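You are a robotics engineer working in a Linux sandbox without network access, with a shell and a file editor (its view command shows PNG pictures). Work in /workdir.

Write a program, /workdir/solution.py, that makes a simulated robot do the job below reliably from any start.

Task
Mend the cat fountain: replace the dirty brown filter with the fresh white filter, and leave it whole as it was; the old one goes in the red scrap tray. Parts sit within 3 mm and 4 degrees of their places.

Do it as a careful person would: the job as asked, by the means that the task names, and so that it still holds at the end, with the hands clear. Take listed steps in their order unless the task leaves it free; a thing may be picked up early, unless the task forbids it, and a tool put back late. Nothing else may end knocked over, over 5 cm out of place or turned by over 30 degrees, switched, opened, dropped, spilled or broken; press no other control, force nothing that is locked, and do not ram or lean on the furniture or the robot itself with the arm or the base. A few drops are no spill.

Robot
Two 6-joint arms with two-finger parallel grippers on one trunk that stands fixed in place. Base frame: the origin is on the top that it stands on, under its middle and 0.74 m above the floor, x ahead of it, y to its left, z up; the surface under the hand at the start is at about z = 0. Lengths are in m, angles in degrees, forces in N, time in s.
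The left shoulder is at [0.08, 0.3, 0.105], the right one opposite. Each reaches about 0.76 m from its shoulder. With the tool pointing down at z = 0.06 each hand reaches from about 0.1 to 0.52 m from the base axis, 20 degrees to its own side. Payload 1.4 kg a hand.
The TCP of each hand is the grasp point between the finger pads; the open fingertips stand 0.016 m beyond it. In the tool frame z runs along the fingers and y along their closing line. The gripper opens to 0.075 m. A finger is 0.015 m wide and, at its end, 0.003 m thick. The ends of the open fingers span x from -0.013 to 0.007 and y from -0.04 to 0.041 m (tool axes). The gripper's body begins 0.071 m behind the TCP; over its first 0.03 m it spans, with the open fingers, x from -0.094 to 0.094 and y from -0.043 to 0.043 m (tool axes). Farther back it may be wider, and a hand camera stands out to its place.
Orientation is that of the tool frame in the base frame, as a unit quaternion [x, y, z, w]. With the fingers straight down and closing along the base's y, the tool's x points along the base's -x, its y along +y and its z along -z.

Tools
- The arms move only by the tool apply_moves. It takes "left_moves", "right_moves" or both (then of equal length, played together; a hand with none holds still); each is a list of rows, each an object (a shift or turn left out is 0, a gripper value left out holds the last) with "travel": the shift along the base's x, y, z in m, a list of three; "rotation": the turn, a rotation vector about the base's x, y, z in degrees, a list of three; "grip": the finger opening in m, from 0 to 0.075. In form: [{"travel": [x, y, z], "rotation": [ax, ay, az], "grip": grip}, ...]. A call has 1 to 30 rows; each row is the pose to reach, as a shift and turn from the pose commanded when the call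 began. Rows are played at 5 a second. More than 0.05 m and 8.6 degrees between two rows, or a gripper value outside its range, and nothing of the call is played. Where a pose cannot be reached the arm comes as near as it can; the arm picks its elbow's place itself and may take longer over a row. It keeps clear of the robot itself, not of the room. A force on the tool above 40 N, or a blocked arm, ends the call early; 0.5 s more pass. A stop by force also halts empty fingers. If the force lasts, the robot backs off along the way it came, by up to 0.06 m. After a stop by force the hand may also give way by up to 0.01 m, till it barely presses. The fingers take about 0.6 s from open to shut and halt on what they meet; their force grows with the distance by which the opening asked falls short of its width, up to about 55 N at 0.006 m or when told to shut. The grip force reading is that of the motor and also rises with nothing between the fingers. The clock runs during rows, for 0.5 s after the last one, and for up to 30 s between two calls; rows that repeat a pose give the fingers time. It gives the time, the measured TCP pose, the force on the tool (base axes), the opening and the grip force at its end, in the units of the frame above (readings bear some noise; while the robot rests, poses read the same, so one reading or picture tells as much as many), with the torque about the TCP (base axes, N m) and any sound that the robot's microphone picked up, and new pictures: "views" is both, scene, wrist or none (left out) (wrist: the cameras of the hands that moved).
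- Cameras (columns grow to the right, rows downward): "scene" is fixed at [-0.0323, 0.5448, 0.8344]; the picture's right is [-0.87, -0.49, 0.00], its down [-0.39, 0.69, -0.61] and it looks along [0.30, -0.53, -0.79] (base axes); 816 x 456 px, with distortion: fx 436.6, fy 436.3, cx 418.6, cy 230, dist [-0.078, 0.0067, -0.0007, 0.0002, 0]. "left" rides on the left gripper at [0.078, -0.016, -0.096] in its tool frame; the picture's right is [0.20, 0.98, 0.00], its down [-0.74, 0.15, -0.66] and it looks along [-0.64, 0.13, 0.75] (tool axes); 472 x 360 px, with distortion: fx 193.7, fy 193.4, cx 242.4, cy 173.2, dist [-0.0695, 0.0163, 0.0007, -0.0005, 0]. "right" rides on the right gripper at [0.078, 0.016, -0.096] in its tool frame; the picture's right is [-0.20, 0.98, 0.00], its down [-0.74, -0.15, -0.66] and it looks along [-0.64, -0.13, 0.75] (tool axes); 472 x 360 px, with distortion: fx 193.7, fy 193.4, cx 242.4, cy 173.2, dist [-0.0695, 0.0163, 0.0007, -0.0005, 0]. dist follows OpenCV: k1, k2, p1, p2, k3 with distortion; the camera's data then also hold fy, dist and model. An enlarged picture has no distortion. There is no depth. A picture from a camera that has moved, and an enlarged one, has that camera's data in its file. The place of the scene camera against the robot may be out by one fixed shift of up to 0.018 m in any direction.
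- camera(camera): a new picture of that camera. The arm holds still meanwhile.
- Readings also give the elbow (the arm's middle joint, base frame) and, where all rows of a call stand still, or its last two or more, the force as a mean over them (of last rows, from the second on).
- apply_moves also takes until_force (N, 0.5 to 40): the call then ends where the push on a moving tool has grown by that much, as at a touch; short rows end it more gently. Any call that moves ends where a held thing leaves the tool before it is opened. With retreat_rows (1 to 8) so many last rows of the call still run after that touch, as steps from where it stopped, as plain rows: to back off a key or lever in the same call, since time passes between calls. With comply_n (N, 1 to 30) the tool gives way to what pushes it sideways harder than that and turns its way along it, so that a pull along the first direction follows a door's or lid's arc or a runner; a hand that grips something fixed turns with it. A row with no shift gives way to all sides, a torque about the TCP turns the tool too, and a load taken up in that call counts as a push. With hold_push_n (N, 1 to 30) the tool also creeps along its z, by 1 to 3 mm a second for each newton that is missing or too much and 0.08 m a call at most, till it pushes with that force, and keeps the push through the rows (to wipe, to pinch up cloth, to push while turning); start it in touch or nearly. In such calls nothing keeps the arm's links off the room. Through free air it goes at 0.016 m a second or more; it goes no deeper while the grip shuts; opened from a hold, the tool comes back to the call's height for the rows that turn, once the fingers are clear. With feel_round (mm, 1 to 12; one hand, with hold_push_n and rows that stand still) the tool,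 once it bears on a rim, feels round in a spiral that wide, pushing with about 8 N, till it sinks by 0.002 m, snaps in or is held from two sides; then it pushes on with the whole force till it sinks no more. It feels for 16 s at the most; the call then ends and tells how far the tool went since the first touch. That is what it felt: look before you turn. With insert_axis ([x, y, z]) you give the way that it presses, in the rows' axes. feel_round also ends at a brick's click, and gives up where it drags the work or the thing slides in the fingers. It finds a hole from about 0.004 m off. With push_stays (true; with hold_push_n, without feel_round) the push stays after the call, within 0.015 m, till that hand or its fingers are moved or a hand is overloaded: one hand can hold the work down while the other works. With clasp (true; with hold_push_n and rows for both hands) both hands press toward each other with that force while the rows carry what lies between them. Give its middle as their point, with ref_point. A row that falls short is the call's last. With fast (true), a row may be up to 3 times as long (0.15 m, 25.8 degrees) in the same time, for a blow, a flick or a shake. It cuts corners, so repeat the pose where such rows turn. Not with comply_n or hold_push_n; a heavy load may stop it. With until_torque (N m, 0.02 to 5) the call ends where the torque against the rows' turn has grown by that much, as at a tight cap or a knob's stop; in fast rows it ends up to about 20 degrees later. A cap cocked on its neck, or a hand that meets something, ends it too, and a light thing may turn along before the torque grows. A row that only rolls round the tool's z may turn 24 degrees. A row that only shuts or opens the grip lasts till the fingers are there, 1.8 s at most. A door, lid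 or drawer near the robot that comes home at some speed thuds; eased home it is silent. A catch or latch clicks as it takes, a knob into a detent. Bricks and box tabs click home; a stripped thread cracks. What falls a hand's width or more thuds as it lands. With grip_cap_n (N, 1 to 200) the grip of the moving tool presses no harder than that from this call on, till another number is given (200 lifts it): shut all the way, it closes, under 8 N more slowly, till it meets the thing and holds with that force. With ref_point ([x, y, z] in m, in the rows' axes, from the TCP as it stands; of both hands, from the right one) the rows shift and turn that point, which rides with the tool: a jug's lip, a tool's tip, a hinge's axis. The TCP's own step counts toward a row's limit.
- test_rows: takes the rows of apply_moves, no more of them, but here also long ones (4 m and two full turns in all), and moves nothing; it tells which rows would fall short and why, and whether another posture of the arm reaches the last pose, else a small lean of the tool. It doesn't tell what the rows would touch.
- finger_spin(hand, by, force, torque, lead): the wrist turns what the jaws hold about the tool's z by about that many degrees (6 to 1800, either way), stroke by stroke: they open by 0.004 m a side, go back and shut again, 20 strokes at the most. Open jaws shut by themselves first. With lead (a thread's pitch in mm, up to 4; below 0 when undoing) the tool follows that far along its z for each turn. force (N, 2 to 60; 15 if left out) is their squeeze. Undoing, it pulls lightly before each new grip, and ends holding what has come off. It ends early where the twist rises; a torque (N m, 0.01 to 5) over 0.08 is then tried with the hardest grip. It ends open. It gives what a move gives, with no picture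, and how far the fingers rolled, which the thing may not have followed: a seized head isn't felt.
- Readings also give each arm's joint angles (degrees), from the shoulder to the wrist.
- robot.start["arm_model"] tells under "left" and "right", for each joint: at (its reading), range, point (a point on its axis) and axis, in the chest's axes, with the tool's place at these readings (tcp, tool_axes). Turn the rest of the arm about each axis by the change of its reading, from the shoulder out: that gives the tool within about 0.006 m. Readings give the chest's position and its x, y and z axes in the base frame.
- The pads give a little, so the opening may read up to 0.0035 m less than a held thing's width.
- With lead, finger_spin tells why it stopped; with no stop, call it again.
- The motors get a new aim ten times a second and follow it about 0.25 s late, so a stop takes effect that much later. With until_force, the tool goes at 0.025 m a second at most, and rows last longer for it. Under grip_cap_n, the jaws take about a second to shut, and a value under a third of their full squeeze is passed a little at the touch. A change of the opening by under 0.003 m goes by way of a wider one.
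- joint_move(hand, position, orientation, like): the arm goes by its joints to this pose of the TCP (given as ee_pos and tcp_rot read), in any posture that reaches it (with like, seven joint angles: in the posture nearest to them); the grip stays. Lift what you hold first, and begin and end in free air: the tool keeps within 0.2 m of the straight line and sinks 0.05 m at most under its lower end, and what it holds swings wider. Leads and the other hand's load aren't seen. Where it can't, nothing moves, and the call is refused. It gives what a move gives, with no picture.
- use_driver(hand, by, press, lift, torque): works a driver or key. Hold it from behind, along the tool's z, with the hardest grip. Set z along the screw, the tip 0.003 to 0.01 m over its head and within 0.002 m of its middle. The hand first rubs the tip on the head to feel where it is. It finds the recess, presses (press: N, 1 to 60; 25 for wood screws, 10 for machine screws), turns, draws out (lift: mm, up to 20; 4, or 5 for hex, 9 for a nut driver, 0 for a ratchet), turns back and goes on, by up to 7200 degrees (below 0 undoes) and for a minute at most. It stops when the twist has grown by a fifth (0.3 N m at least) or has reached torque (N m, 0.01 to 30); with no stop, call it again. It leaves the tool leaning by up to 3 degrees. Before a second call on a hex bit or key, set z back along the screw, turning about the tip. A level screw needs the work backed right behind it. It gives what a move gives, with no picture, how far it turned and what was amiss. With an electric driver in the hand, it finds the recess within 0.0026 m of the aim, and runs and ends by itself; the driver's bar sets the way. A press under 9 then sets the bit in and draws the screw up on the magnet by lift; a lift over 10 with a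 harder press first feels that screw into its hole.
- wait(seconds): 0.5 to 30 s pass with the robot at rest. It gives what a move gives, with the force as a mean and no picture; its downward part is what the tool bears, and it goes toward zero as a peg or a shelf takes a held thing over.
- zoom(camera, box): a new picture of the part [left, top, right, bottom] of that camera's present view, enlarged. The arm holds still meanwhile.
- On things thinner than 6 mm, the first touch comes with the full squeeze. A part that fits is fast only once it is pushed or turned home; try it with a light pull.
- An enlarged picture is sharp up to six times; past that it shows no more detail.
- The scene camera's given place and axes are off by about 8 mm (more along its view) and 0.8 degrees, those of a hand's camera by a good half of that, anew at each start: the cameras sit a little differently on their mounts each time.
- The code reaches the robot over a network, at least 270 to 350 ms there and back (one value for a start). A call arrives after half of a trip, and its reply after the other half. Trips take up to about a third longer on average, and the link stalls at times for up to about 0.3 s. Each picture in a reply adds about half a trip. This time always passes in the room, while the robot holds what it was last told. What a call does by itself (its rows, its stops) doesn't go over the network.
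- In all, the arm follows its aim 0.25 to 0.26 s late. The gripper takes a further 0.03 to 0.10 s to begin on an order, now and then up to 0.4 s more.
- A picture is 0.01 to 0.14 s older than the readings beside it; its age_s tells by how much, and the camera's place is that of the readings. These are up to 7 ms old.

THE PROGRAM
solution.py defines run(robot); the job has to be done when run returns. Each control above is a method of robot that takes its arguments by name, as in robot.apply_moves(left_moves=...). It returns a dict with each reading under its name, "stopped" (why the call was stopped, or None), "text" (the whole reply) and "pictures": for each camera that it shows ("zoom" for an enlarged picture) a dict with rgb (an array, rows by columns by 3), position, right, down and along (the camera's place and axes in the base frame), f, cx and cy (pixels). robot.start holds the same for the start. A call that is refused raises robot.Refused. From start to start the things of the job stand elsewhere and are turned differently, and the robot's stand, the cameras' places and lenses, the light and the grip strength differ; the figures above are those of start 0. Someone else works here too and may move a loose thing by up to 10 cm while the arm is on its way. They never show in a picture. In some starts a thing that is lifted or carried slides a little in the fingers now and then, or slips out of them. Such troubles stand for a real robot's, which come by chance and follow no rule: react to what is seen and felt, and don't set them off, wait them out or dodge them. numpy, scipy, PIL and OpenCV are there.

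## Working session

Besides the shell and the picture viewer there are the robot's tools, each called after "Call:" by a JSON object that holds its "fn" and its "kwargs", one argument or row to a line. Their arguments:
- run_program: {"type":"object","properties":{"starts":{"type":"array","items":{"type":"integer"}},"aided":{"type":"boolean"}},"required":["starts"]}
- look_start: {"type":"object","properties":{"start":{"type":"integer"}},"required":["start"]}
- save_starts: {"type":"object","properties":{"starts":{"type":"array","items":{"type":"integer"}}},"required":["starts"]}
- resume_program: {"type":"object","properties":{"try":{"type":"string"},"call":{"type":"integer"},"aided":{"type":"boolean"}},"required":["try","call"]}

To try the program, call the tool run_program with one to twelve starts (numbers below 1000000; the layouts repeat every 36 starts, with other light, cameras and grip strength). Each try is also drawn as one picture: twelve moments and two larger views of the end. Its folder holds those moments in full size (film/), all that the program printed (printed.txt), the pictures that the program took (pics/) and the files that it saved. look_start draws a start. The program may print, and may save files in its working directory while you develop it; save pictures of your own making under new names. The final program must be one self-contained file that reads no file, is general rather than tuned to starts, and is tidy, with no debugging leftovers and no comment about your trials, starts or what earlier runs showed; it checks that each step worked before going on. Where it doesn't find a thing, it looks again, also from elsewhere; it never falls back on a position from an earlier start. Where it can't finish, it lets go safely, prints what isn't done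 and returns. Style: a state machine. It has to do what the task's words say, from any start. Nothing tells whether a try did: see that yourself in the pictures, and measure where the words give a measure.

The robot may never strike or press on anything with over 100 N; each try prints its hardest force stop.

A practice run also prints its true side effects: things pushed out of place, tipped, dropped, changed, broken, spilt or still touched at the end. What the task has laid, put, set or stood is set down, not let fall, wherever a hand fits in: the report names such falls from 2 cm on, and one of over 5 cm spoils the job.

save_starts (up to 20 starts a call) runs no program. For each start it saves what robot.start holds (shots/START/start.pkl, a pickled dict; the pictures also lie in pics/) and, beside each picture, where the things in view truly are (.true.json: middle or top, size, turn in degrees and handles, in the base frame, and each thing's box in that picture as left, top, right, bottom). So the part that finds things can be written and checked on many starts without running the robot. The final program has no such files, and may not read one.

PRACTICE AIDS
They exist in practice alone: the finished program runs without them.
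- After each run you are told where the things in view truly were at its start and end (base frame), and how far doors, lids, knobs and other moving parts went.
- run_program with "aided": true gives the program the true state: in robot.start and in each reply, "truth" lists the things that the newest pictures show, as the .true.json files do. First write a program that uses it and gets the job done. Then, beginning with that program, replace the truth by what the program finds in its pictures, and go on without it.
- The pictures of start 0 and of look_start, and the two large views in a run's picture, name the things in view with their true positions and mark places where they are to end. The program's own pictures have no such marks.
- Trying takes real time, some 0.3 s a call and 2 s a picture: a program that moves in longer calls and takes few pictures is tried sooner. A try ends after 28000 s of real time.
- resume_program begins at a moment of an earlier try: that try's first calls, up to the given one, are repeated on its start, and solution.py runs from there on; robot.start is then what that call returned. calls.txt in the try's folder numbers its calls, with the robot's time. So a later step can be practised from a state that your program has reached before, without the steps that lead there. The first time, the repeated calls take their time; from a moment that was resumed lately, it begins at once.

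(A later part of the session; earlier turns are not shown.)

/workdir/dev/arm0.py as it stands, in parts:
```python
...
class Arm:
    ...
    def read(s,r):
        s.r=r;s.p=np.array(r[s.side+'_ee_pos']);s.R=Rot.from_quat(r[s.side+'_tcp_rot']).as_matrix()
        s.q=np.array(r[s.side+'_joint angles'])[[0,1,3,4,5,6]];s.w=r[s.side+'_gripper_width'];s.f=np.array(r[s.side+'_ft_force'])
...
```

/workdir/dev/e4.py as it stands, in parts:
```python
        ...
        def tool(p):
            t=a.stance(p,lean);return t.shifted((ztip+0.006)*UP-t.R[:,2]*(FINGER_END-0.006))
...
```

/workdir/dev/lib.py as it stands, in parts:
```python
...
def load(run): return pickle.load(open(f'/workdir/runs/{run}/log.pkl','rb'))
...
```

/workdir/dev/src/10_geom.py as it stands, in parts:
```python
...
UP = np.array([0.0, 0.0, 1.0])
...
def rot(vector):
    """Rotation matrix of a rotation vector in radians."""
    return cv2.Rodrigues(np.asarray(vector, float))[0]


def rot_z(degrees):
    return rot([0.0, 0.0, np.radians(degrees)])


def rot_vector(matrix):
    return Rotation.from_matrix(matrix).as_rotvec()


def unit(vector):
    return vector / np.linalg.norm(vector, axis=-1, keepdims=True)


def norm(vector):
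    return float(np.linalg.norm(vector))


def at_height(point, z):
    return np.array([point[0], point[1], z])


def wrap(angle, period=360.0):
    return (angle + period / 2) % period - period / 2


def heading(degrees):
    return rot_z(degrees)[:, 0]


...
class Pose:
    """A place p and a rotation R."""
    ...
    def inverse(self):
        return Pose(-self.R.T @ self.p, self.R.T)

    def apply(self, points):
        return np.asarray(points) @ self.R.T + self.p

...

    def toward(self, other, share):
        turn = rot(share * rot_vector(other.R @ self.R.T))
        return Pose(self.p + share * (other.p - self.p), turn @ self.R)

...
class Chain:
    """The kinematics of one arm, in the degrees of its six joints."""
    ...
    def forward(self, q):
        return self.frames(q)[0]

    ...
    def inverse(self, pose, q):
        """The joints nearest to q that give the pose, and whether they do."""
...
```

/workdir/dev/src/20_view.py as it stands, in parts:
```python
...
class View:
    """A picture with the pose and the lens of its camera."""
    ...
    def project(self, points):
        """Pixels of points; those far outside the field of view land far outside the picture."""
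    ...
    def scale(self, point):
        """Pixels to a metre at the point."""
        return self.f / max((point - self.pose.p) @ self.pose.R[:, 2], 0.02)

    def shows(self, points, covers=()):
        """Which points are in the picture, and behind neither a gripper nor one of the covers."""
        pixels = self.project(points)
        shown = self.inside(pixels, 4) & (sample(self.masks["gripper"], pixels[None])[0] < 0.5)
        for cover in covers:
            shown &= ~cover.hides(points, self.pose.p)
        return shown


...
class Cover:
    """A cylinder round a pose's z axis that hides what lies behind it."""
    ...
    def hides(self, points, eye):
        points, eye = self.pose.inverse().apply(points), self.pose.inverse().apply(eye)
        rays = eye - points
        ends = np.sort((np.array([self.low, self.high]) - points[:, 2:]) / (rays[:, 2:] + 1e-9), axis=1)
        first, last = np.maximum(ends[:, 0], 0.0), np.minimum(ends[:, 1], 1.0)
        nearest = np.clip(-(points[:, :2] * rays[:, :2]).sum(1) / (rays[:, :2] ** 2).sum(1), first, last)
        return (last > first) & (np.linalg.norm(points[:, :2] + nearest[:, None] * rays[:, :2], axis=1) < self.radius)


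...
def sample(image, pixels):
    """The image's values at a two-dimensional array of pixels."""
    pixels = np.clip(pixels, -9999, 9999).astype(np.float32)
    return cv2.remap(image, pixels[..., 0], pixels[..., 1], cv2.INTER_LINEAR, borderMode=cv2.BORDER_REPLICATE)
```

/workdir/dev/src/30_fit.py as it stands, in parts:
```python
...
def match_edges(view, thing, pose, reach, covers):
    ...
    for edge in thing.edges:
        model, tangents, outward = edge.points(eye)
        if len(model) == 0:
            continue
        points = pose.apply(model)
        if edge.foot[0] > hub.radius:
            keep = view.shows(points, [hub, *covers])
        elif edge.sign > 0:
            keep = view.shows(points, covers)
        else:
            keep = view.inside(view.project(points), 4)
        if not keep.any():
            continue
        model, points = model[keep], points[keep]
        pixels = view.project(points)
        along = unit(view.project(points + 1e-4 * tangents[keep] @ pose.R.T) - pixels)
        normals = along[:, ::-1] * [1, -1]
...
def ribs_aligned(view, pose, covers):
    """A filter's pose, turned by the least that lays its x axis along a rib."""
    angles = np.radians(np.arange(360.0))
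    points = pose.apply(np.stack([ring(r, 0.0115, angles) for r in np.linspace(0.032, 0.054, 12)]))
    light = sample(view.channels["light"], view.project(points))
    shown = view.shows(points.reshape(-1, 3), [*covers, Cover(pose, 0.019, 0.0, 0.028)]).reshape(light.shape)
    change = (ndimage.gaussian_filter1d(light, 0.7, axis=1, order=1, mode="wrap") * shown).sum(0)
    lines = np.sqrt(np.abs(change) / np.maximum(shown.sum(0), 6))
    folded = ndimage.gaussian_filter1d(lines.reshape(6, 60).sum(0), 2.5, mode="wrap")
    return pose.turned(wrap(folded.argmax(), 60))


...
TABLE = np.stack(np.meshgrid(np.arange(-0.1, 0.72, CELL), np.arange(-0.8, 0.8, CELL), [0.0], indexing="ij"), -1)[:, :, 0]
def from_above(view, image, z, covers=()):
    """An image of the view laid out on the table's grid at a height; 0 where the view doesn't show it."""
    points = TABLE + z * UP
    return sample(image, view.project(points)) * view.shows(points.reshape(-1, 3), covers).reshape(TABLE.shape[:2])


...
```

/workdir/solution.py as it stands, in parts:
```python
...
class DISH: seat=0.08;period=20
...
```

View /workdir/dev/a.jpg

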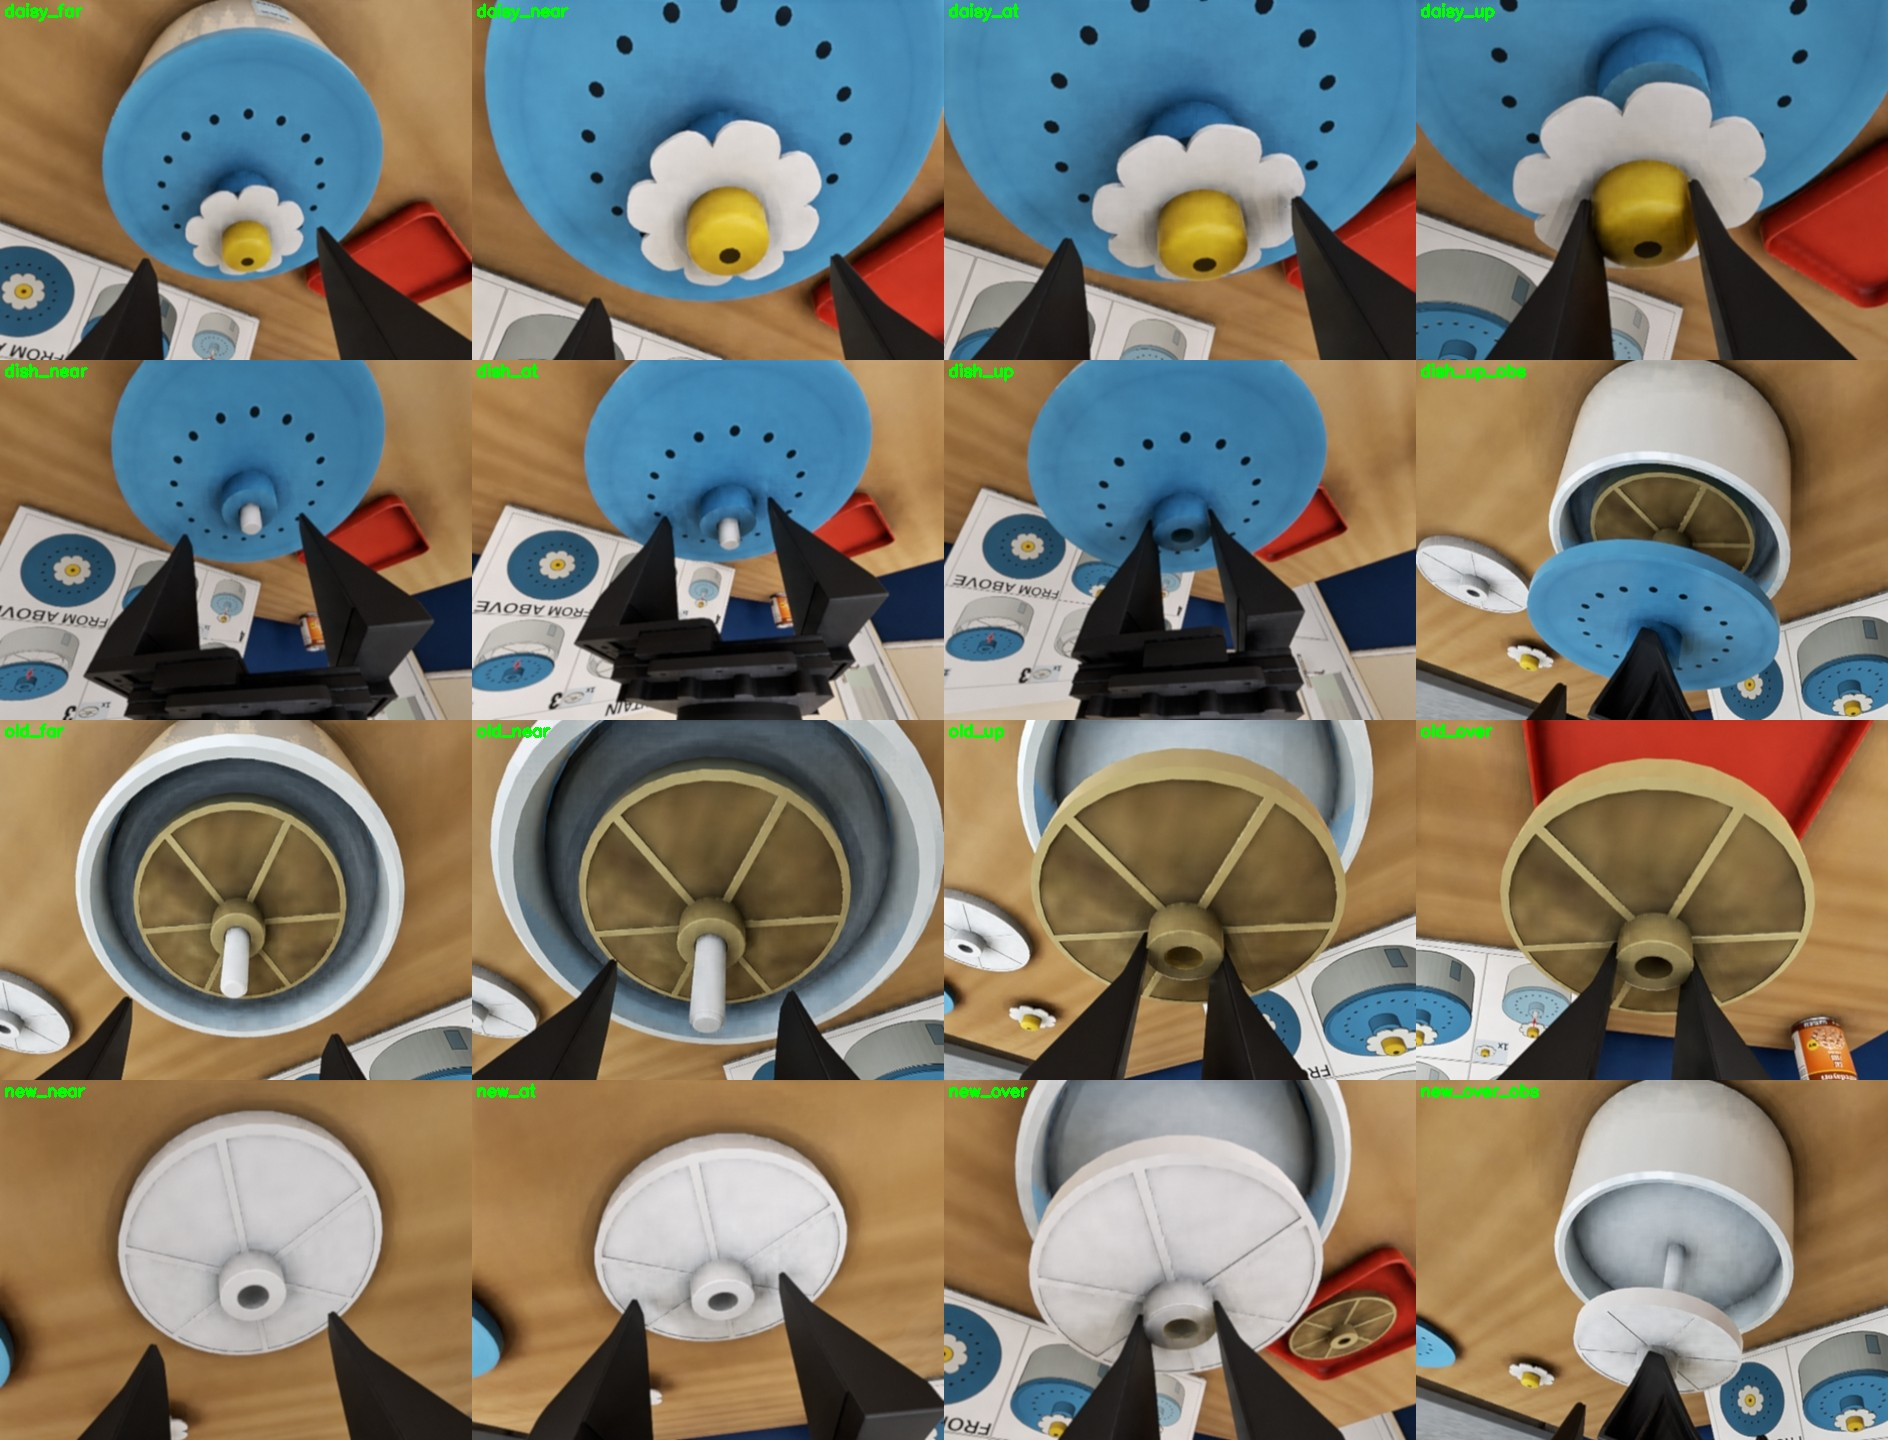

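```bash
cd /workdir/dev; python3 - <<'E'
s=open('src/20_view.py').read()
s=s.replace('''(sample(self.masks["gripper"], pixels[None])[0] < 0.5)''','''(sample(self.masks["gripper"], pixels) < 0.5)''')
s=s.replace('''        ends = np.sort((np.array([self.low, self.high]) - points[:, 2:]) / (rays[:, 2:] + 1e-9), axis=1)
        first, last = np.maximum(ends[:, 0], 0.0), np.minimum(ends[:, 1], 1.0)
        nearest = np.clip(-(points[:, :2] * rays[:, :2]).sum(1) / (rays[:, :2] ** 2).sum(1), first, last)
        return (last > first) & (np.linalg.norm(points[:, :2] + nearest[:, None] * rays[:, :2], axis=1) < self.radius)
''','''        ends = np.sort((np.array([self.low, self.high]) - points[..., 2:]) / (rays[..., 2:] + 1e-9))
        first, last = np.maximum(ends[..., 0], 0.0), np.minimum(ends[..., 1], 1.0)
        points, rays = points[..., :2], rays[..., :2]
        nearest = np.clip(-(points * rays).sum(-1) / ((rays ** 2).sum(-1) + 1e-12), first, last)
        return (last > first) & (np.linalg.norm(points + nearest[..., None] * rays, axis=-1) < self.radius)
''')
s=s.replace('''    """The image's values at a two-dimensional array of pixels."""
    pixels = np.clip(pixels, -9999, 9999).astype(np.float32)
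    return cv2.remap(image, pixels[..., 0], pixels[..., 1], cv2.INTER_LINEAR, borderMode=cv2.BORDER_REPLICATE)
''','''    """The image's values at a list or a grid of pixels."""
    x, y = (np.atleast_2d(np.clip(pixels[..., i], -9999, 9999)).astype(np.float32) for i in (0, 1))
    return cv2.remap(image, x, y, cv2.INTER_LINEAR, borderMode=cv2.BORDER_REPLICATE).reshape(pixels.shape[:-1])
''')
open('src/20_view.py','w').write(s)
s=open('src/30_fit.py').read()
s=s.replace('view.shows(points.reshape(-1, 3), [*covers, Cover(pose, 0.019, 0.0, 0.028)]).reshape(light.shape)','view.shows(points, [*covers, Cover(pose, 0.019, 0.0, 0.028)])')
s=s.replace('view.shows(points.reshape(-1, 3), covers).reshape(TABLE.shape[:2])','view.shows(points, covers)')
open('src/30_fit.py','w').write(s)
E
python3 t1.py
```

```text
daisy_far daisy [(0.59, array([-1.6,  1.3])), (0.51, array([226.4, -66.7])), (0.34, array([102.4,  41.3]))] (array([-0.3,  2.7, -2.5]), 0.2, -18.3) [-0. -0.  0.] 0.11 0.22
daisy_near daisy [(0.6, array([-1.6,  1.3])), (0.53, array([110.4, -46.7]))] (array([-0.7,  3.5, -2.2]), 0.1, 26.8) [-0.  0. -0.] 0.07 0.34
daisy_at daisy [(0.68, array([82.4, 41.3])), (0.56, array([-5.6,  1.3])), (0.37, array([ 90.4, -54.7]))] (array([-1.9,  3.5, -2.2]), 0.1, -18.2) None 0.08 0.34
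daisy_up daisy [(0.41, array([-5.6, -4.7])), (0.34, array([ 78.4, -28.7])), (0.27, array([78.4, 43.3]))] (array([ 2.6,  1.2, -3.3]), 1.3, -18.3) [-0. -0.  0.] 0.07 0.3
daisy_up dish [(0.33, array([2.4, 5.3]))] None None 0.06 0.1
daisy_done daisy [(0.53, array([4., 0.]))] (array([ 6.8, -3.4, -5. ]), 0.9, 1.8) [ 0.  0. -0.] 0.07 0.26
dish_at dish [(0.79, array([-5.6,  1.3])), (0.3, array([214.4, -90.7]))] (array([-2. ,  2.7, -2.9]), 0.0, -3.2) [-0. -0.  0.] 0.06 0.03
dish_up_obs dish [(0.72, array([-1.6,  7.3])), (0.33, array([98.4, 51.3]))] (array([ 4.3, -0.9, -3.6]), 0.9, -2.9) [-0.  0.  0.] 0.05 0.03
dish_up_obs basin [(0.26, array([310.4,  -6.7]))] (array([ 0.5,  1.1, -0.1]), 0.0, -0.4) None 0.13 0.08
old_far dirty filter [(0.43, array([-9.6, -2.7]))] (array([-0.8, -1.8, -2.8]), 0.3, -3.0) [0. 0. 0.] 0.05 0.07
old_at dirty filter [] (array([-2.1, -0.7, -2.7]), 0.3, -4.0) None 0.04 0.07
old_up dirty filter [] (array([-4.1,  0.4, -4. ]), 0.3, -2.6) None 0.04 0.07
old_done dirty filter [] (array([-10.4,   3.8,  -3.1]), 0.3, -15.0) None 0.04 0.07
old_done tray [] (array([-40.1,   7.5,   8.1]), 0.2, -1.9) None 0.04 0.46
old_over tray [] None None 0.12 0.22
new_far fresh filter [(0.99, array([4., 3.]))] (array([ 5.6,  1.1, -5.2]), 0.8, -3.0) [-0.  0.  0.] 0.05 0.1
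new_at fresh filter [(0.84, array([-4.,  3.]))] (array([ 2.3,  2.9, -5.6]), 1.0, -4.0) [-0. -0. -0.] 0.06 0.1
new_over fresh filter [(0.53, array([-9.6, -4.7])), (0.21, array([194.4, -28.7]))] (array([ 0.8,  1.3, -2.2]), 1.0, -8.8) None 0.05 0.07
new_over_obs fresh filter [(0.6, array([  -5.6, -392.7])), (0.5, array([-65.6,  79.3])), (0.39, array([-1.6,  3.3]))] (array([ 4.3, -2.4, -2.1]), 1.3, -9.0) None 0.06 0.07
new_over_obs basin [(0.51, array([-1.6, -2.7])), (0.34, array([306.4, -22.7]))] (array([ 2.3, -0.8, -1.4]), 0.2, -0.7) [ 0.2 -0.2 -0.3] 0.19 0.12
```

View /workdir/dev/a.jpg

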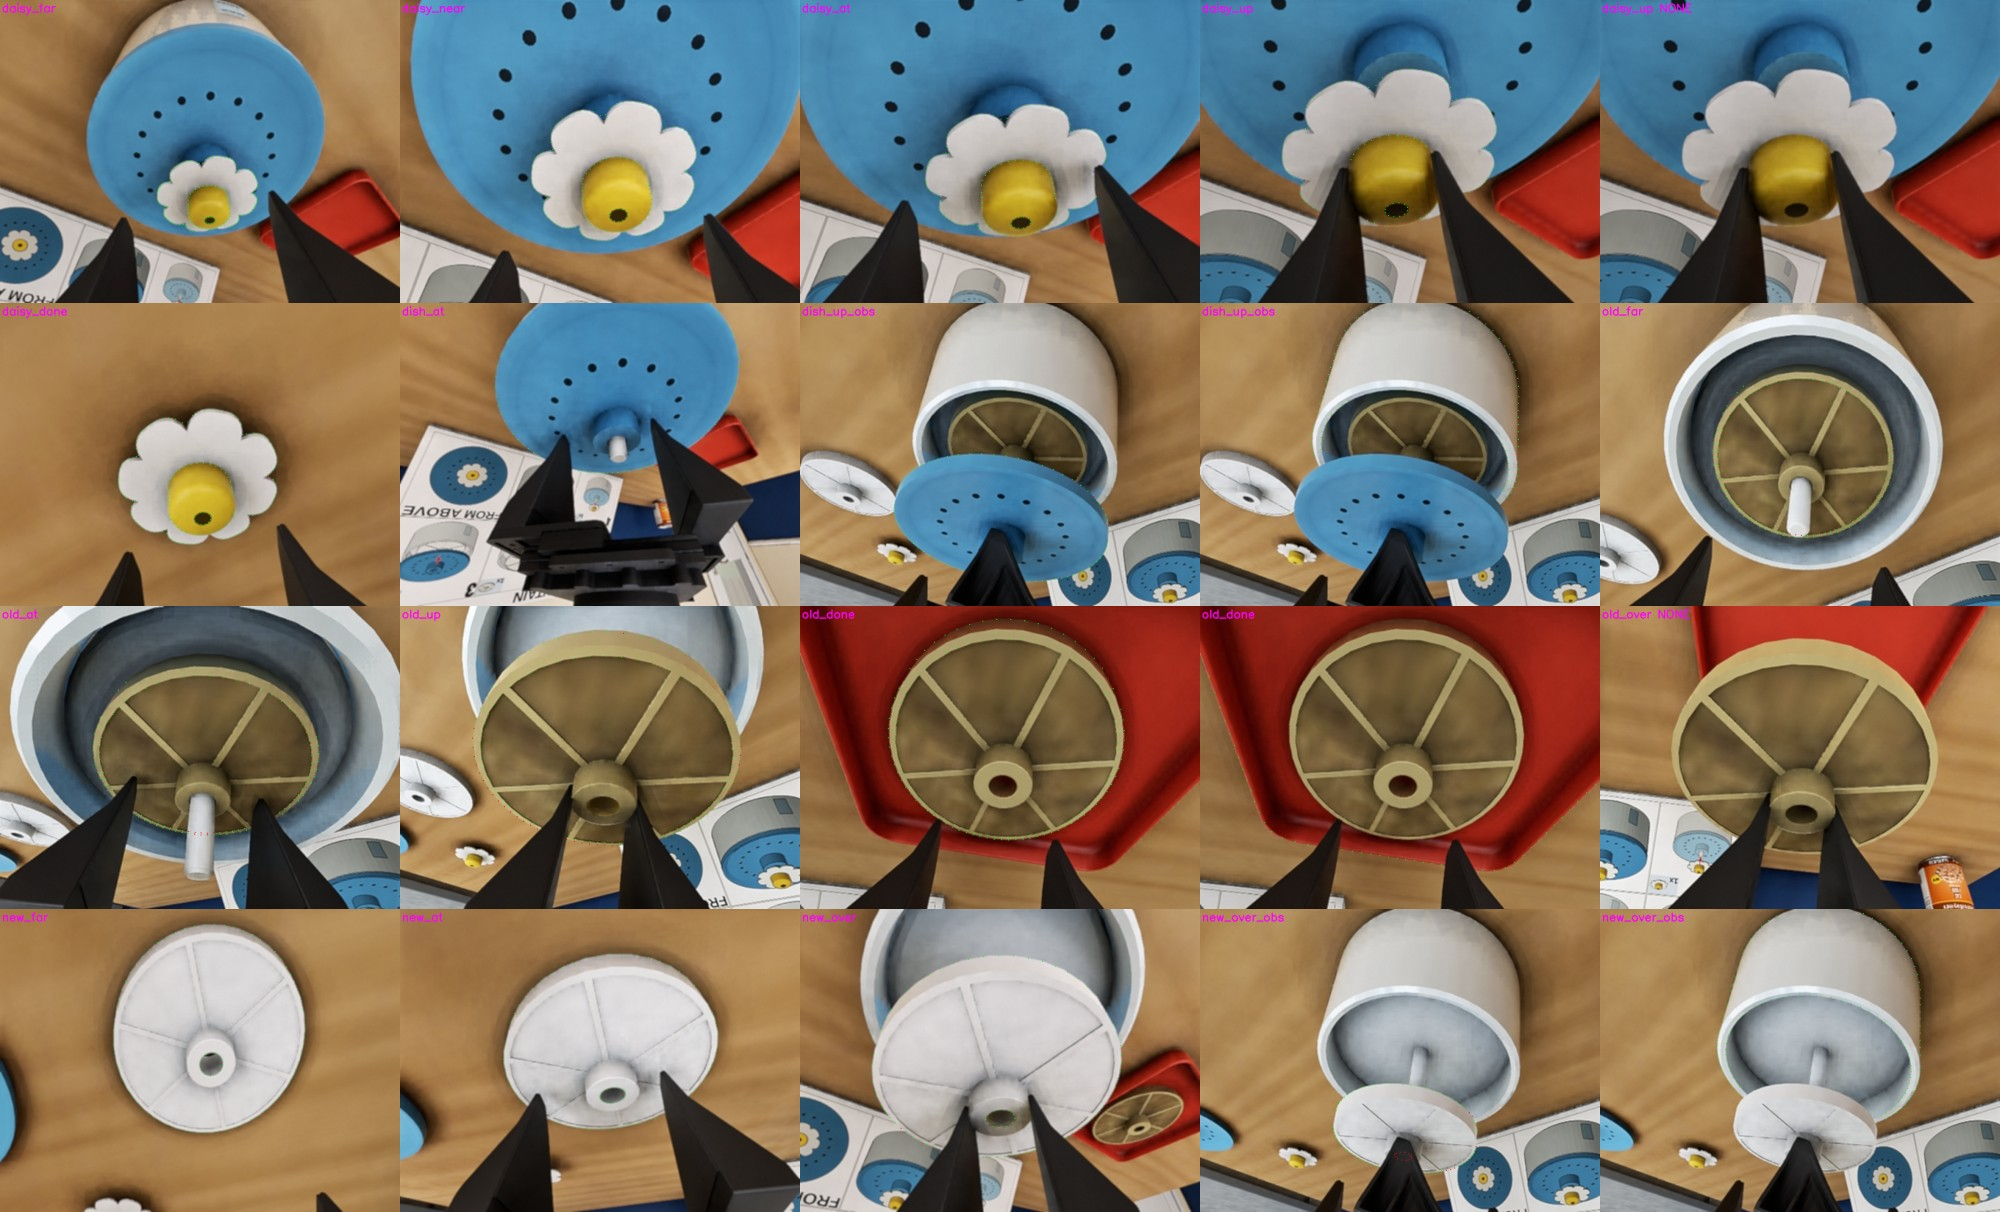

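```bash
cd /workdir/dev
cat > src/40_arm.py <<'E'


# ---------------------------------------------------------------- arms

OPEN = 0.075
TIP_CORNER = np.array([0.0035, 0.0, 0.016])     # in the tool's axes, between the fingertips' corners that the camera sees
PINCH = np.array([0.0, 0.0, 0.010])             # the point between the fingers by which parts are held
HOUSING = np.array([[a * x, b * y, -0.071] for x, y in ((0.094, 0.043), (0.043, 0.094)) for a in (-1, 1) for b in (-1, 1)])
DEAD_BAND = np.array([0.34, 0.85, 0.52, 0.62, 0.68, 0.58])   # degrees that friction holds each joint back
TRAVEL_HEIGHT = 0.19                            # the empty hand passes over the whole fountain at this height
LOOKOUTS = (0, -55, 55)                         # directions in which a hand looks over the table; > 0 is its own side


class Trouble(Exception):
    """Something didn't go as it should."""


class Arm:
    """One arm with its camera. Its poses are true ones: the readings corrected by the calibration."""

    def __init__(self, robot, side):
        self.robot, self.side = robot, side
        start = robot.start
        self.chain = Chain(start["arm_model"][side], np.array(start["chest position"]))
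        self.base = at_height(self.chain.points[0], 0.0)
        self.errors = np.zeros(12)          # joint offsets (degrees), camera shift (mm) and turn (degrees)
        self.q = self.chain.zero
        self.take(start)
        self.command, self.q_command = self.reading, self.q
        self.sag = np.zeros(6)              # the middle of each joint's dead band
        self.lens = View(start["pictures"][side])
        self.mount = self.reading.inverse() @ self.lens.pose

    def take(self, reply):
        """Takes the readings of a reply."""
        side = self.side
        self.reading = Pose(reply[side + "_ee_pos"], Rotation.from_quat(reply[side + "_tcp_rot"]).as_matrix())
        self.q = self.chain.inverse(self.reading, self.q)[0]
        self.opening = reply[side + "_gripper_width"]

    @property
    def pose(self):
        return self.chain.forward(self.q + self.errors[:6])

    def camera_pose(self, q, errors):
        mount = Pose(self.mount.p + 1e-3 * errors[6:9], rot(np.radians(errors[9:])) @ self.mount.R)
        return self.chain.forward(q + errors[:6]) @ mount

    def azimuth(self, point):
        return float(np.degrees(np.arctan2(point[1] - self.base[1], point[0] - self.base[0])))

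    def radius(self, point):
        return norm(point[:2] - self.base[:2])

    def within(self, point, near, far):
        """The nearest point whose distance from the arm's base lies between the two."""
        return at_height(self.base + np.clip(self.radius(point), near, far) * heading(self.azimuth(point)), point[2])

    def stance(self, point, lean, spin=0.0):
        """The tool at a point, its fingers leaning away from the arm's base, then turned about the vertical."""
        return Pose(point, rot_z(self.azimuth(point) + spin) @ rot([0, -np.radians(lean), 0]) @ np.diag([-1, 1, -1]))

    def easy_stance(self, point, least=15.0, spin=0.0):
        """The stance with the smallest lean that the arm reaches, or None."""
        stances = (self.stance(point, lean, spin) for lean in np.arange(least, least + 30, 2))
        return next((stance for stance in stances if self.joints(stance)[1]), None)

    def lookout(self, direction):
        return self.easy_stance(self.base + 0.17 * heading(direction * np.sign(self.base[1])) + 0.24 * UP)

    def joints(self, pose, near=None):
        """The readings that give a true pose, and whether they are well within reach."""
        if near is None:
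            near = np.array([self.azimuth(pose.p) * self.chain.axes[0, 2], 0, 100, 60, 90, 0])
        q, found = self.chain.inverse(pose, near + self.errors[:6])
        q = q - self.errors[:6]
        low, high = self.chain.limits.T
        return q, found and bool((q > low + 4).all() and (q < high - 4).all() and q[2] > 28)

    def row(self, pose):
        return {"travel": (pose.p - self.command.p).tolist(),
                "rotation": np.degrees(rot_vector(pose.R @ self.command.R.T)).tolist()}

    def permits(self, poses):
        """Whether the robot's own check lets the arm go through these poses."""
        rows = [self.row(self.chain.forward(self.joints(pose)[0])) for pose in poses]
        return "every row is in reach" in self.robot.test_rows(**{self.side + "_moves": rows})["text"]

    def send(self, commands, grip=None):
        """Plays a list of joint commands."""
        stages = []
        for last, q in zip([self.q_command, *commands], commands):
            a, b = self.chain.forward(last), self.chain.forward(q)
            count = int(max(norm(b.p - a.p) / 0.043, a.angle_to(b) / 7.5)) + 1
            stages += list(np.linspace(last, q, count + 1)[1:])
        for first in range(0, len(stages), 30):
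            batch = stages[first:first + 30]
            rows = [self.row(self.chain.forward(q)) for q in batch]
            if grip is not None:
                rows[0]["grip"] = float(np.clip(grip, 0.0, OPEN))
            reply = self.robot.apply_moves(**{self.side + "_moves": rows})
            self.take(reply)
            self.command, self.q_command = self.chain.forward(batch[-1]), batch[-1]
            if reply["stopped"] or norm(self.reading.p - self.command.p) > 0.05:
                self.command, self.q_command, self.sag = self.reading, self.q, np.zeros(6)
                raise Trouble(f"the {self.side} arm was stopped ({reply['stopped'] or 'it fell short'})")

    def play(self, path, grip=None, free=True):
        """Runs through a list of joint readings, each joint's command leading by its dead band.
        A move in free air also shows where the middle of each dead band lies."""
        lead = np.clip((self.q_command - self.q - self.sag) / DEAD_BAND, -1, 1)
        commands, before = [], self.q
        for last, q in zip([before, *path], path):
            lead = np.clip(lead + (q - last) / 0.06, -1, 1)
            commands.append(np.clip(q + self.sag + lead * DEAD_BAND, *self.chain.limits.T))
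        self.send(commands + commands[-1:], grip)
        if free:
            lag = self.q_command - self.q
            followed = (np.abs(self.q - before) > 0.25) & (np.abs(lead) == 1)
            self.sag = self.sag + 0.35 * followed * (lag - lead * DEAD_BAND - self.sag)
            self.sag = np.clip(self.sag, lag - 1.15 * DEAD_BAND, lag + 1.15 * DEAD_BAND)

    def move(self, *poses, step=0.03, grip=None, free=True):
        """Moves in straight lines through true poses."""
        path = [self.q]
        for last, pose in zip([self.pose, *poses], poses):
            count = int(max(norm(pose.p - last.p) / step, last.angle_to(pose) / 4.5)) + 1
            for i in range(count):
                path.append(self.joints(last.toward(pose, (i + 1) / count), path[-1])[0])
        self.play(path[1:], grip, free)

    def travel(self, goal, height=TRAVEL_HEIGHT, grip=None):
        """Goes up to a height, over to the goal without cutting close by the arm's base, and down."""
        here = self.pose
        if norm(goal.p - here.p) < 0.008 and here.angle_to(goal) < 2 and grip is None:
            return
        start, end = (Pose(at_height(pose.p, max(pose.p[2], height)), pose.R) for pose in (here, goal))
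        near = min(0.21, self.radius(start.p), self.radius(end.p))
        way = [start.toward(end, share) for share in np.linspace(0, 1, int(norm(end.p - start.p) / 0.056) + 2)]
        self.move(*[Pose(self.within(pose.p, near, np.inf), pose.R) for pose in way], goal, grip=grip)

    def go_home(self):
        self.travel(self.lookout(0))

    def settle(self, pose, within=0.001):
        for _ in range(4):
            if norm(self.pose.p - pose.p) < within:
                break
            self.move(pose, step=0.01)

    def lower(self, goal):
        """Sinks to a pose in short stages, and no farther once something bears the tool. The soft joints keep
        the push to a few newtons. Returns how far above the pose the tool stays."""
        start = self.pose
        count = int(norm(goal.p - start.p) / 0.012) + 1
        for i in range(count):
            aim = start.toward(goal, (i + 1) / count)
            self.move(aim, step=0.004, free=False)
            if self.pose.p[2] - aim.p[2] > 0.007:
                break
        return self.pose.p[2] - goal.p[2]

    def relax(self):
        """Takes the push off what the tool bears on."""
        self.play([self.q], free=False)

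    def grip(self, opening):
        self.send([self.q_command] * 5, opening)

    def look(self, points=None):
        """A new picture of the hand's camera, enlarged to the points if there are any."""
        self.lens.pose = self.camera_pose(self.q, self.errors)
        if points is None:
            picture = self.robot.camera(camera=self.side)["pictures"][self.side]
        else:
            pixels = np.clip(self.lens.project(points), 0, self.lens.size - 1)
            middle, span = (pixels.max(0) + pixels.min(0)) / 2, np.ptp(pixels, axis=0) + 10
            half = np.clip((span / self.lens.size).max(), 1 / 6, 1) * self.lens.size / 2
            middle = np.clip(middle, half, self.lens.size - half)
            box = [int(round(value)) for value in np.r_[middle - half, middle + half]]
            picture = self.robot.zoom(camera=self.side, box=box)["pictures"]["zoom"]
        view = View(picture)
        self.q = self.chain.inverse(view.pose @ self.mount.inverse(), self.q)[0]
        view.pose = self.camera_pose(self.q, self.errors)
        return view
E
cat > src/50_calib.py <<'E'


# ---------------------------------------------------------------- calibration

def finger_tips(view, tool, opening):
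    """The middle between the open fingers' tips in the tool's axes as the picture shows it, or None."""
    brightness, pixels = view.rgb.max(2), []
    along, across = np.meshgrid(np.arange(-18, 18, 0.1), np.arange(-14, 14, 0.1), indexing="ij")
    apart = opening + 0.003
    for sign in (-1, 1):
        tip = TIP_CORNER + [0, sign * apart / 2, 0]
        middle, beyond = view.project(tool.apply([tip, tip + 0.002 * UP]))
        axis = unit(beyond - middle) * view.scale(tool.apply(tip)) * 1e-3
        grid = middle + along[..., None] * axis + across[..., None] * [-axis[1], axis[0]]
        patch = sample(brightness, grid)
        dark = patch < (np.percentile(patch, 3) + np.percentile(patch, 70)) / 2
        labels = cv2.connectedComponents(dark.astype(np.uint8))[1]
        finger = labels == np.bincount(labels[0], minlength=2)[1:].argmax() + 1
        rows = np.nonzero(finger.sum(1) > 12)[0]
        if len(rows) < 20 or rows[-1] > len(patch) - 5 or finger[rows[-1] - 15].sum() > 70:
            return None
        end = rows[-1]
        pixels.append(grid[end, int(round(np.nonzero(finger[end - 15:end + 1])[1].mean()))])
    rays = view.rays(pixels) @ tool.R
    depths = np.linalg.lstsq(np.c_[-rays[0], rays[1]], [0, apart, 0], rcond=None)[0]
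    tips = rays * depths[:, None]
    if norm(tips[1] - tips[0] - [0, apart, 0]) > 0.002:
        return None
    return tool.inverse().apply(view.pose.p) + tips.mean(0)


class Calibration:
    """Finds both arms' joint offsets and camera mounts from views of the fingertips and of the resting dish."""

    SPREAD = np.array([2.0, 1.5, 3.0, 3.0, 2.0, 2.0, 5.0, 5.0, 5.0, 0.4, 0.4, 0.4])

    def __init__(self, arms):
        self.arms, self.shifts, self.sightings = arms, {}, []

    def add_tips(self, arm, tips):
        self.shifts[arm] = arm.errors[6:9] + 1e3 * (TIP_CORNER - tips)
        arm.errors[6:9] = self.shifts[arm]

    def add_dish(self, arm, dish):
        """Takes the dish as the arm's camera sees it now. Returns its corrected pose, and whether all views agree."""
        seen = arm.camera_pose(arm.q, arm.errors).inverse() @ dish
        self.sightings.append((arm, arm.q, seen))
        fit = least_squares(self.misses, np.concatenate([each.errors for each in self.arms]),
                            max_nfev=8, loss="soft_l1", f_scale=3)
        for each, errors in zip(self.arms, fit.x.reshape(-1, 12)):
            each.errors = errors.copy()
        return arm.camera_pose(arm.q, arm.errors) @ seen, np.abs(fit.fun).max() < 7

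    def misses(self, x):
        errors = dict(zip(self.arms, x.reshape(-1, 12)))
        poses = [arm.camera_pose(q, errors[arm]) @ seen for arm, q, seen in self.sightings]
        places = np.array([[*pose.p[:2], wrap(pose.yaw - poses[0].yaw, DISH.period)] for pose in poses])
        return np.concatenate(
            [errors[arm] / self.SPREAD for arm in self.arms]
            + [(errors[arm][6:9] - shift) / 0.4 for arm, shift in self.shifts.items()]
            + [np.r_[(pose.p[2] - DISH.seat) / 0.001, np.degrees(pose.R[:2, 2]) / 0.15] for pose in poses]
            + [((places - places.mean(0)) / [0.001, 0.001, 0.2]).ravel()])
E
python3 - <<'E'
s=open('src/10_geom.py').read()
s=s.replace('''    def toward(self, other, share):''','''    def angle_to(self, other):
        return float(np.degrees(norm(rot_vector(other.R @ self.R.T))))

    def toward(self, other, share):''')
open('src/10_geom.py','w').write(s)
E
cat e5.py; cat ../runs/009_start1/printed.txt | head -30; python3 - <<'E'
import pickle
s=pickle.load(open('/workdir/shots/1/start.pkl','rb'))
print(s['arm_model']['right'])
E
```

```text
def run(robot):
    a=Arm(robot,'right');first=True
    a.move(a.stance(a.base+[0.25,0,0.2],17))
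    for z in (0.03,0.1,0.19):
      for lean in (5,15,30):
        out=[]
        for r in (0.2,0.18,0.16,0.14,0.12,0.1):
            ps=[a.stance(a.base+[0.25,0,z],max(lean,15)),a.stance(a.base+[r,0,z],lean)]
            rows=[{'travel':(p.p-a.command.p).tolist(),'rotation':np.degrees(rot_vector(p.R@a.command.R.T)).tolist()} for p in ps]
            t=robot.test_rows(right_moves=rows)
            if first: print({k:v for k,v in t.items()});first=False
            if 'short' in t['text'] and 'no row' not in t['text'].lower(): out.append('%.2f: %s'%(r,t['text'][:150].replace('\n',' ')));break
        print(z,lean,out)
{'stopped': None, 'text': 'every row is in reach', 'every row is in reach': '', 'pictures': {}}
0.03 5 ["0.16: right hand would fall short: row 2 (row 2: the arm would meet the robot's body; short by 0.015 m and 2.0 degrees; no clear posture reaches the last po"]
0.03 15 ["0.18: right hand would fall short: row 2 (row 2: the arm would meet the robot's body; short by 0.015 m and 0.0 degrees; no clear posture reaches the last po"]
0.03 30 ["0.20: right hand would fall short: row 2 (row 2: the arm would meet the robot's body; short by 0.008 m and 0.0 degrees; no clear posture reaches the last po"]
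0.1 5 ["0.10: right hand would fall short: row 2 (row 2: the arm would meet the robot's body; short by 0.017 m and 1.0 degrees; no clear posture reaches the last po"]
0.1 15 ["0.14: right hand would fall short: row 2 (row 2: the arm would meet the robot's body; short by 0.006 m and 0.0 degrees; no clear posture reaches the last po"]
0.1 30 ["0.18: right hand would fall short: row 2 (row 2: the arm would meet the robot's body; short by 0.01 m and 0.0 degrees; no clear posture reaches the last pos"]
0.19 5 ['0.16: right hand would fall short: row 2 (row 2: joint 4 at its end (1 is at the shoulder); short by 0.005 m and 1.0 degrees; no clear posture reaches the l']
0.19 15 ['0.10: right hand would fall short: row 2 (row 2: joint 4 at its end (1 is at the shoulder); short by 0.011 m and 0.0 degrees; no clear posture reaches the l']
0.19 30 []
{'at': [0.57, 25.91, 0.0, 73.62, 81.71, 89.3, 0.84], 'range': [[-148.0, 173.0], [-88.0, 118.0], [0.0, 0.0], [2.0, 175.0], [-88.0, 88.0], [2.0, 178.0], [-118.0, 118.0]], 'point': [[0.06, -0.3, -0.0409], [0.08, -0.2998, 0.0], [0.08, -0.2998, 0.0], [0.1953, -0.2986, 0.2375], [0.4469, -0.2961, 0.2561], [0.4848, -0.2958, 0.1813], [0.4445, -0.2957, 0.1468]], 'axis': [[0.0, 0.0, 1.0], [-0.01, 1.0, 0.0], [0.0, 0.0, 0.0], [-0.01, 1.0, 0.0], [-0.01, 1.0, 0.0], [-0.9997, -0.01, 0.0216], [-0.0218, 0.0121, -0.9997]], 'slides': [False, False, False, False, False, False, False], 'tcp': [0.3977, -0.2939, 0.0168], 'tool_axes': [[-0.9998, 0.0048, 0.0218], [0.005, 0.9999, 0.012], [-0.0218, 0.0121, -0.9997]]}
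```

```bash
cd /workdir/dev; cat > t2.py <<'E'
exec(open('/workdir/dev/lib.py').read())
class Rb: start=pickle.load(open('/workdir/shots/1/start.pkl','rb'))
a=Arm(Rb,'right')
for z in (0.03,0.09,0.165,0.19,0.21,0.24,0.26):
    out=[]
    for r in (0.13,0.15,0.17,0.2,0.25,0.3,0.35,0.4,0.45,0.5,0.53,0.56):
        s=a.easy_stance(a.base+[r,0,z],0) or a.easy_stance(a.base+[r,0,z],30)
        out.append(None if s is None else round(180-s.tilt))
    print(z,out)
for r in (0.2,0.3,0.4,0.45):
  for spin in (20,40,60,90):
    s=a.easy_stance(a.base+[r,0,0.165],0,spin) or a.easy_stance(a.base+[r,0,0.165],30,spin)
    print(r,spin,None if s is None else round(180-s.tilt),end=' | ')
  print()
t=time.time();a.joints(a.stance(a.base+[0.3,0,0.1],15));print(time.time()-t)
t=time.time();a.joints(a.stance(a.base+[0.7,0,0.1],15));print(time.time()-t)
E
python3 t2.py
```

```text
0.03 [0, 0, 0, 0, 0, 0, 0, 0, 0, 10, 18, 24]
0.09 [0, 0, 0, 0, 0, 0, 0, 0, 8, 16, 24, 30]
0.165 [10, 6, 4, 2, 2, 4, 8, 12, 18, 26, 32, 38]
0.19 [18, 14, 12, 10, 8, 10, 12, 16, 22, 30, 36, 42]
0.21 [26, 22, 18, 16, 14, 14, 16, 20, 24, 32, 38, 44]
0.24 [34, 30, 26, 24, 20, 20, 22, 24, 30, 38, 44, 48]
0.26 [38, 34, 32, 28, 24, 24, 26, 28, 34, 42, 46, 52]
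0.2 20 2 | 0.2 40 2 | 0.2 60 4 | 0.2 90 None | 
0.3 20 4 | 0.3 40 4 | 0.3 60 4 | 0.3 90 None | 
0.4 20 12 | 0.4 40 14 | 0.4 60 18 | 0.4 90 None | 
0.45 20 18 | 0.45 40 20 | 0.45 60 28 | 0.45 90 None | 
0.002276897430419922
0.027051687240600586
```

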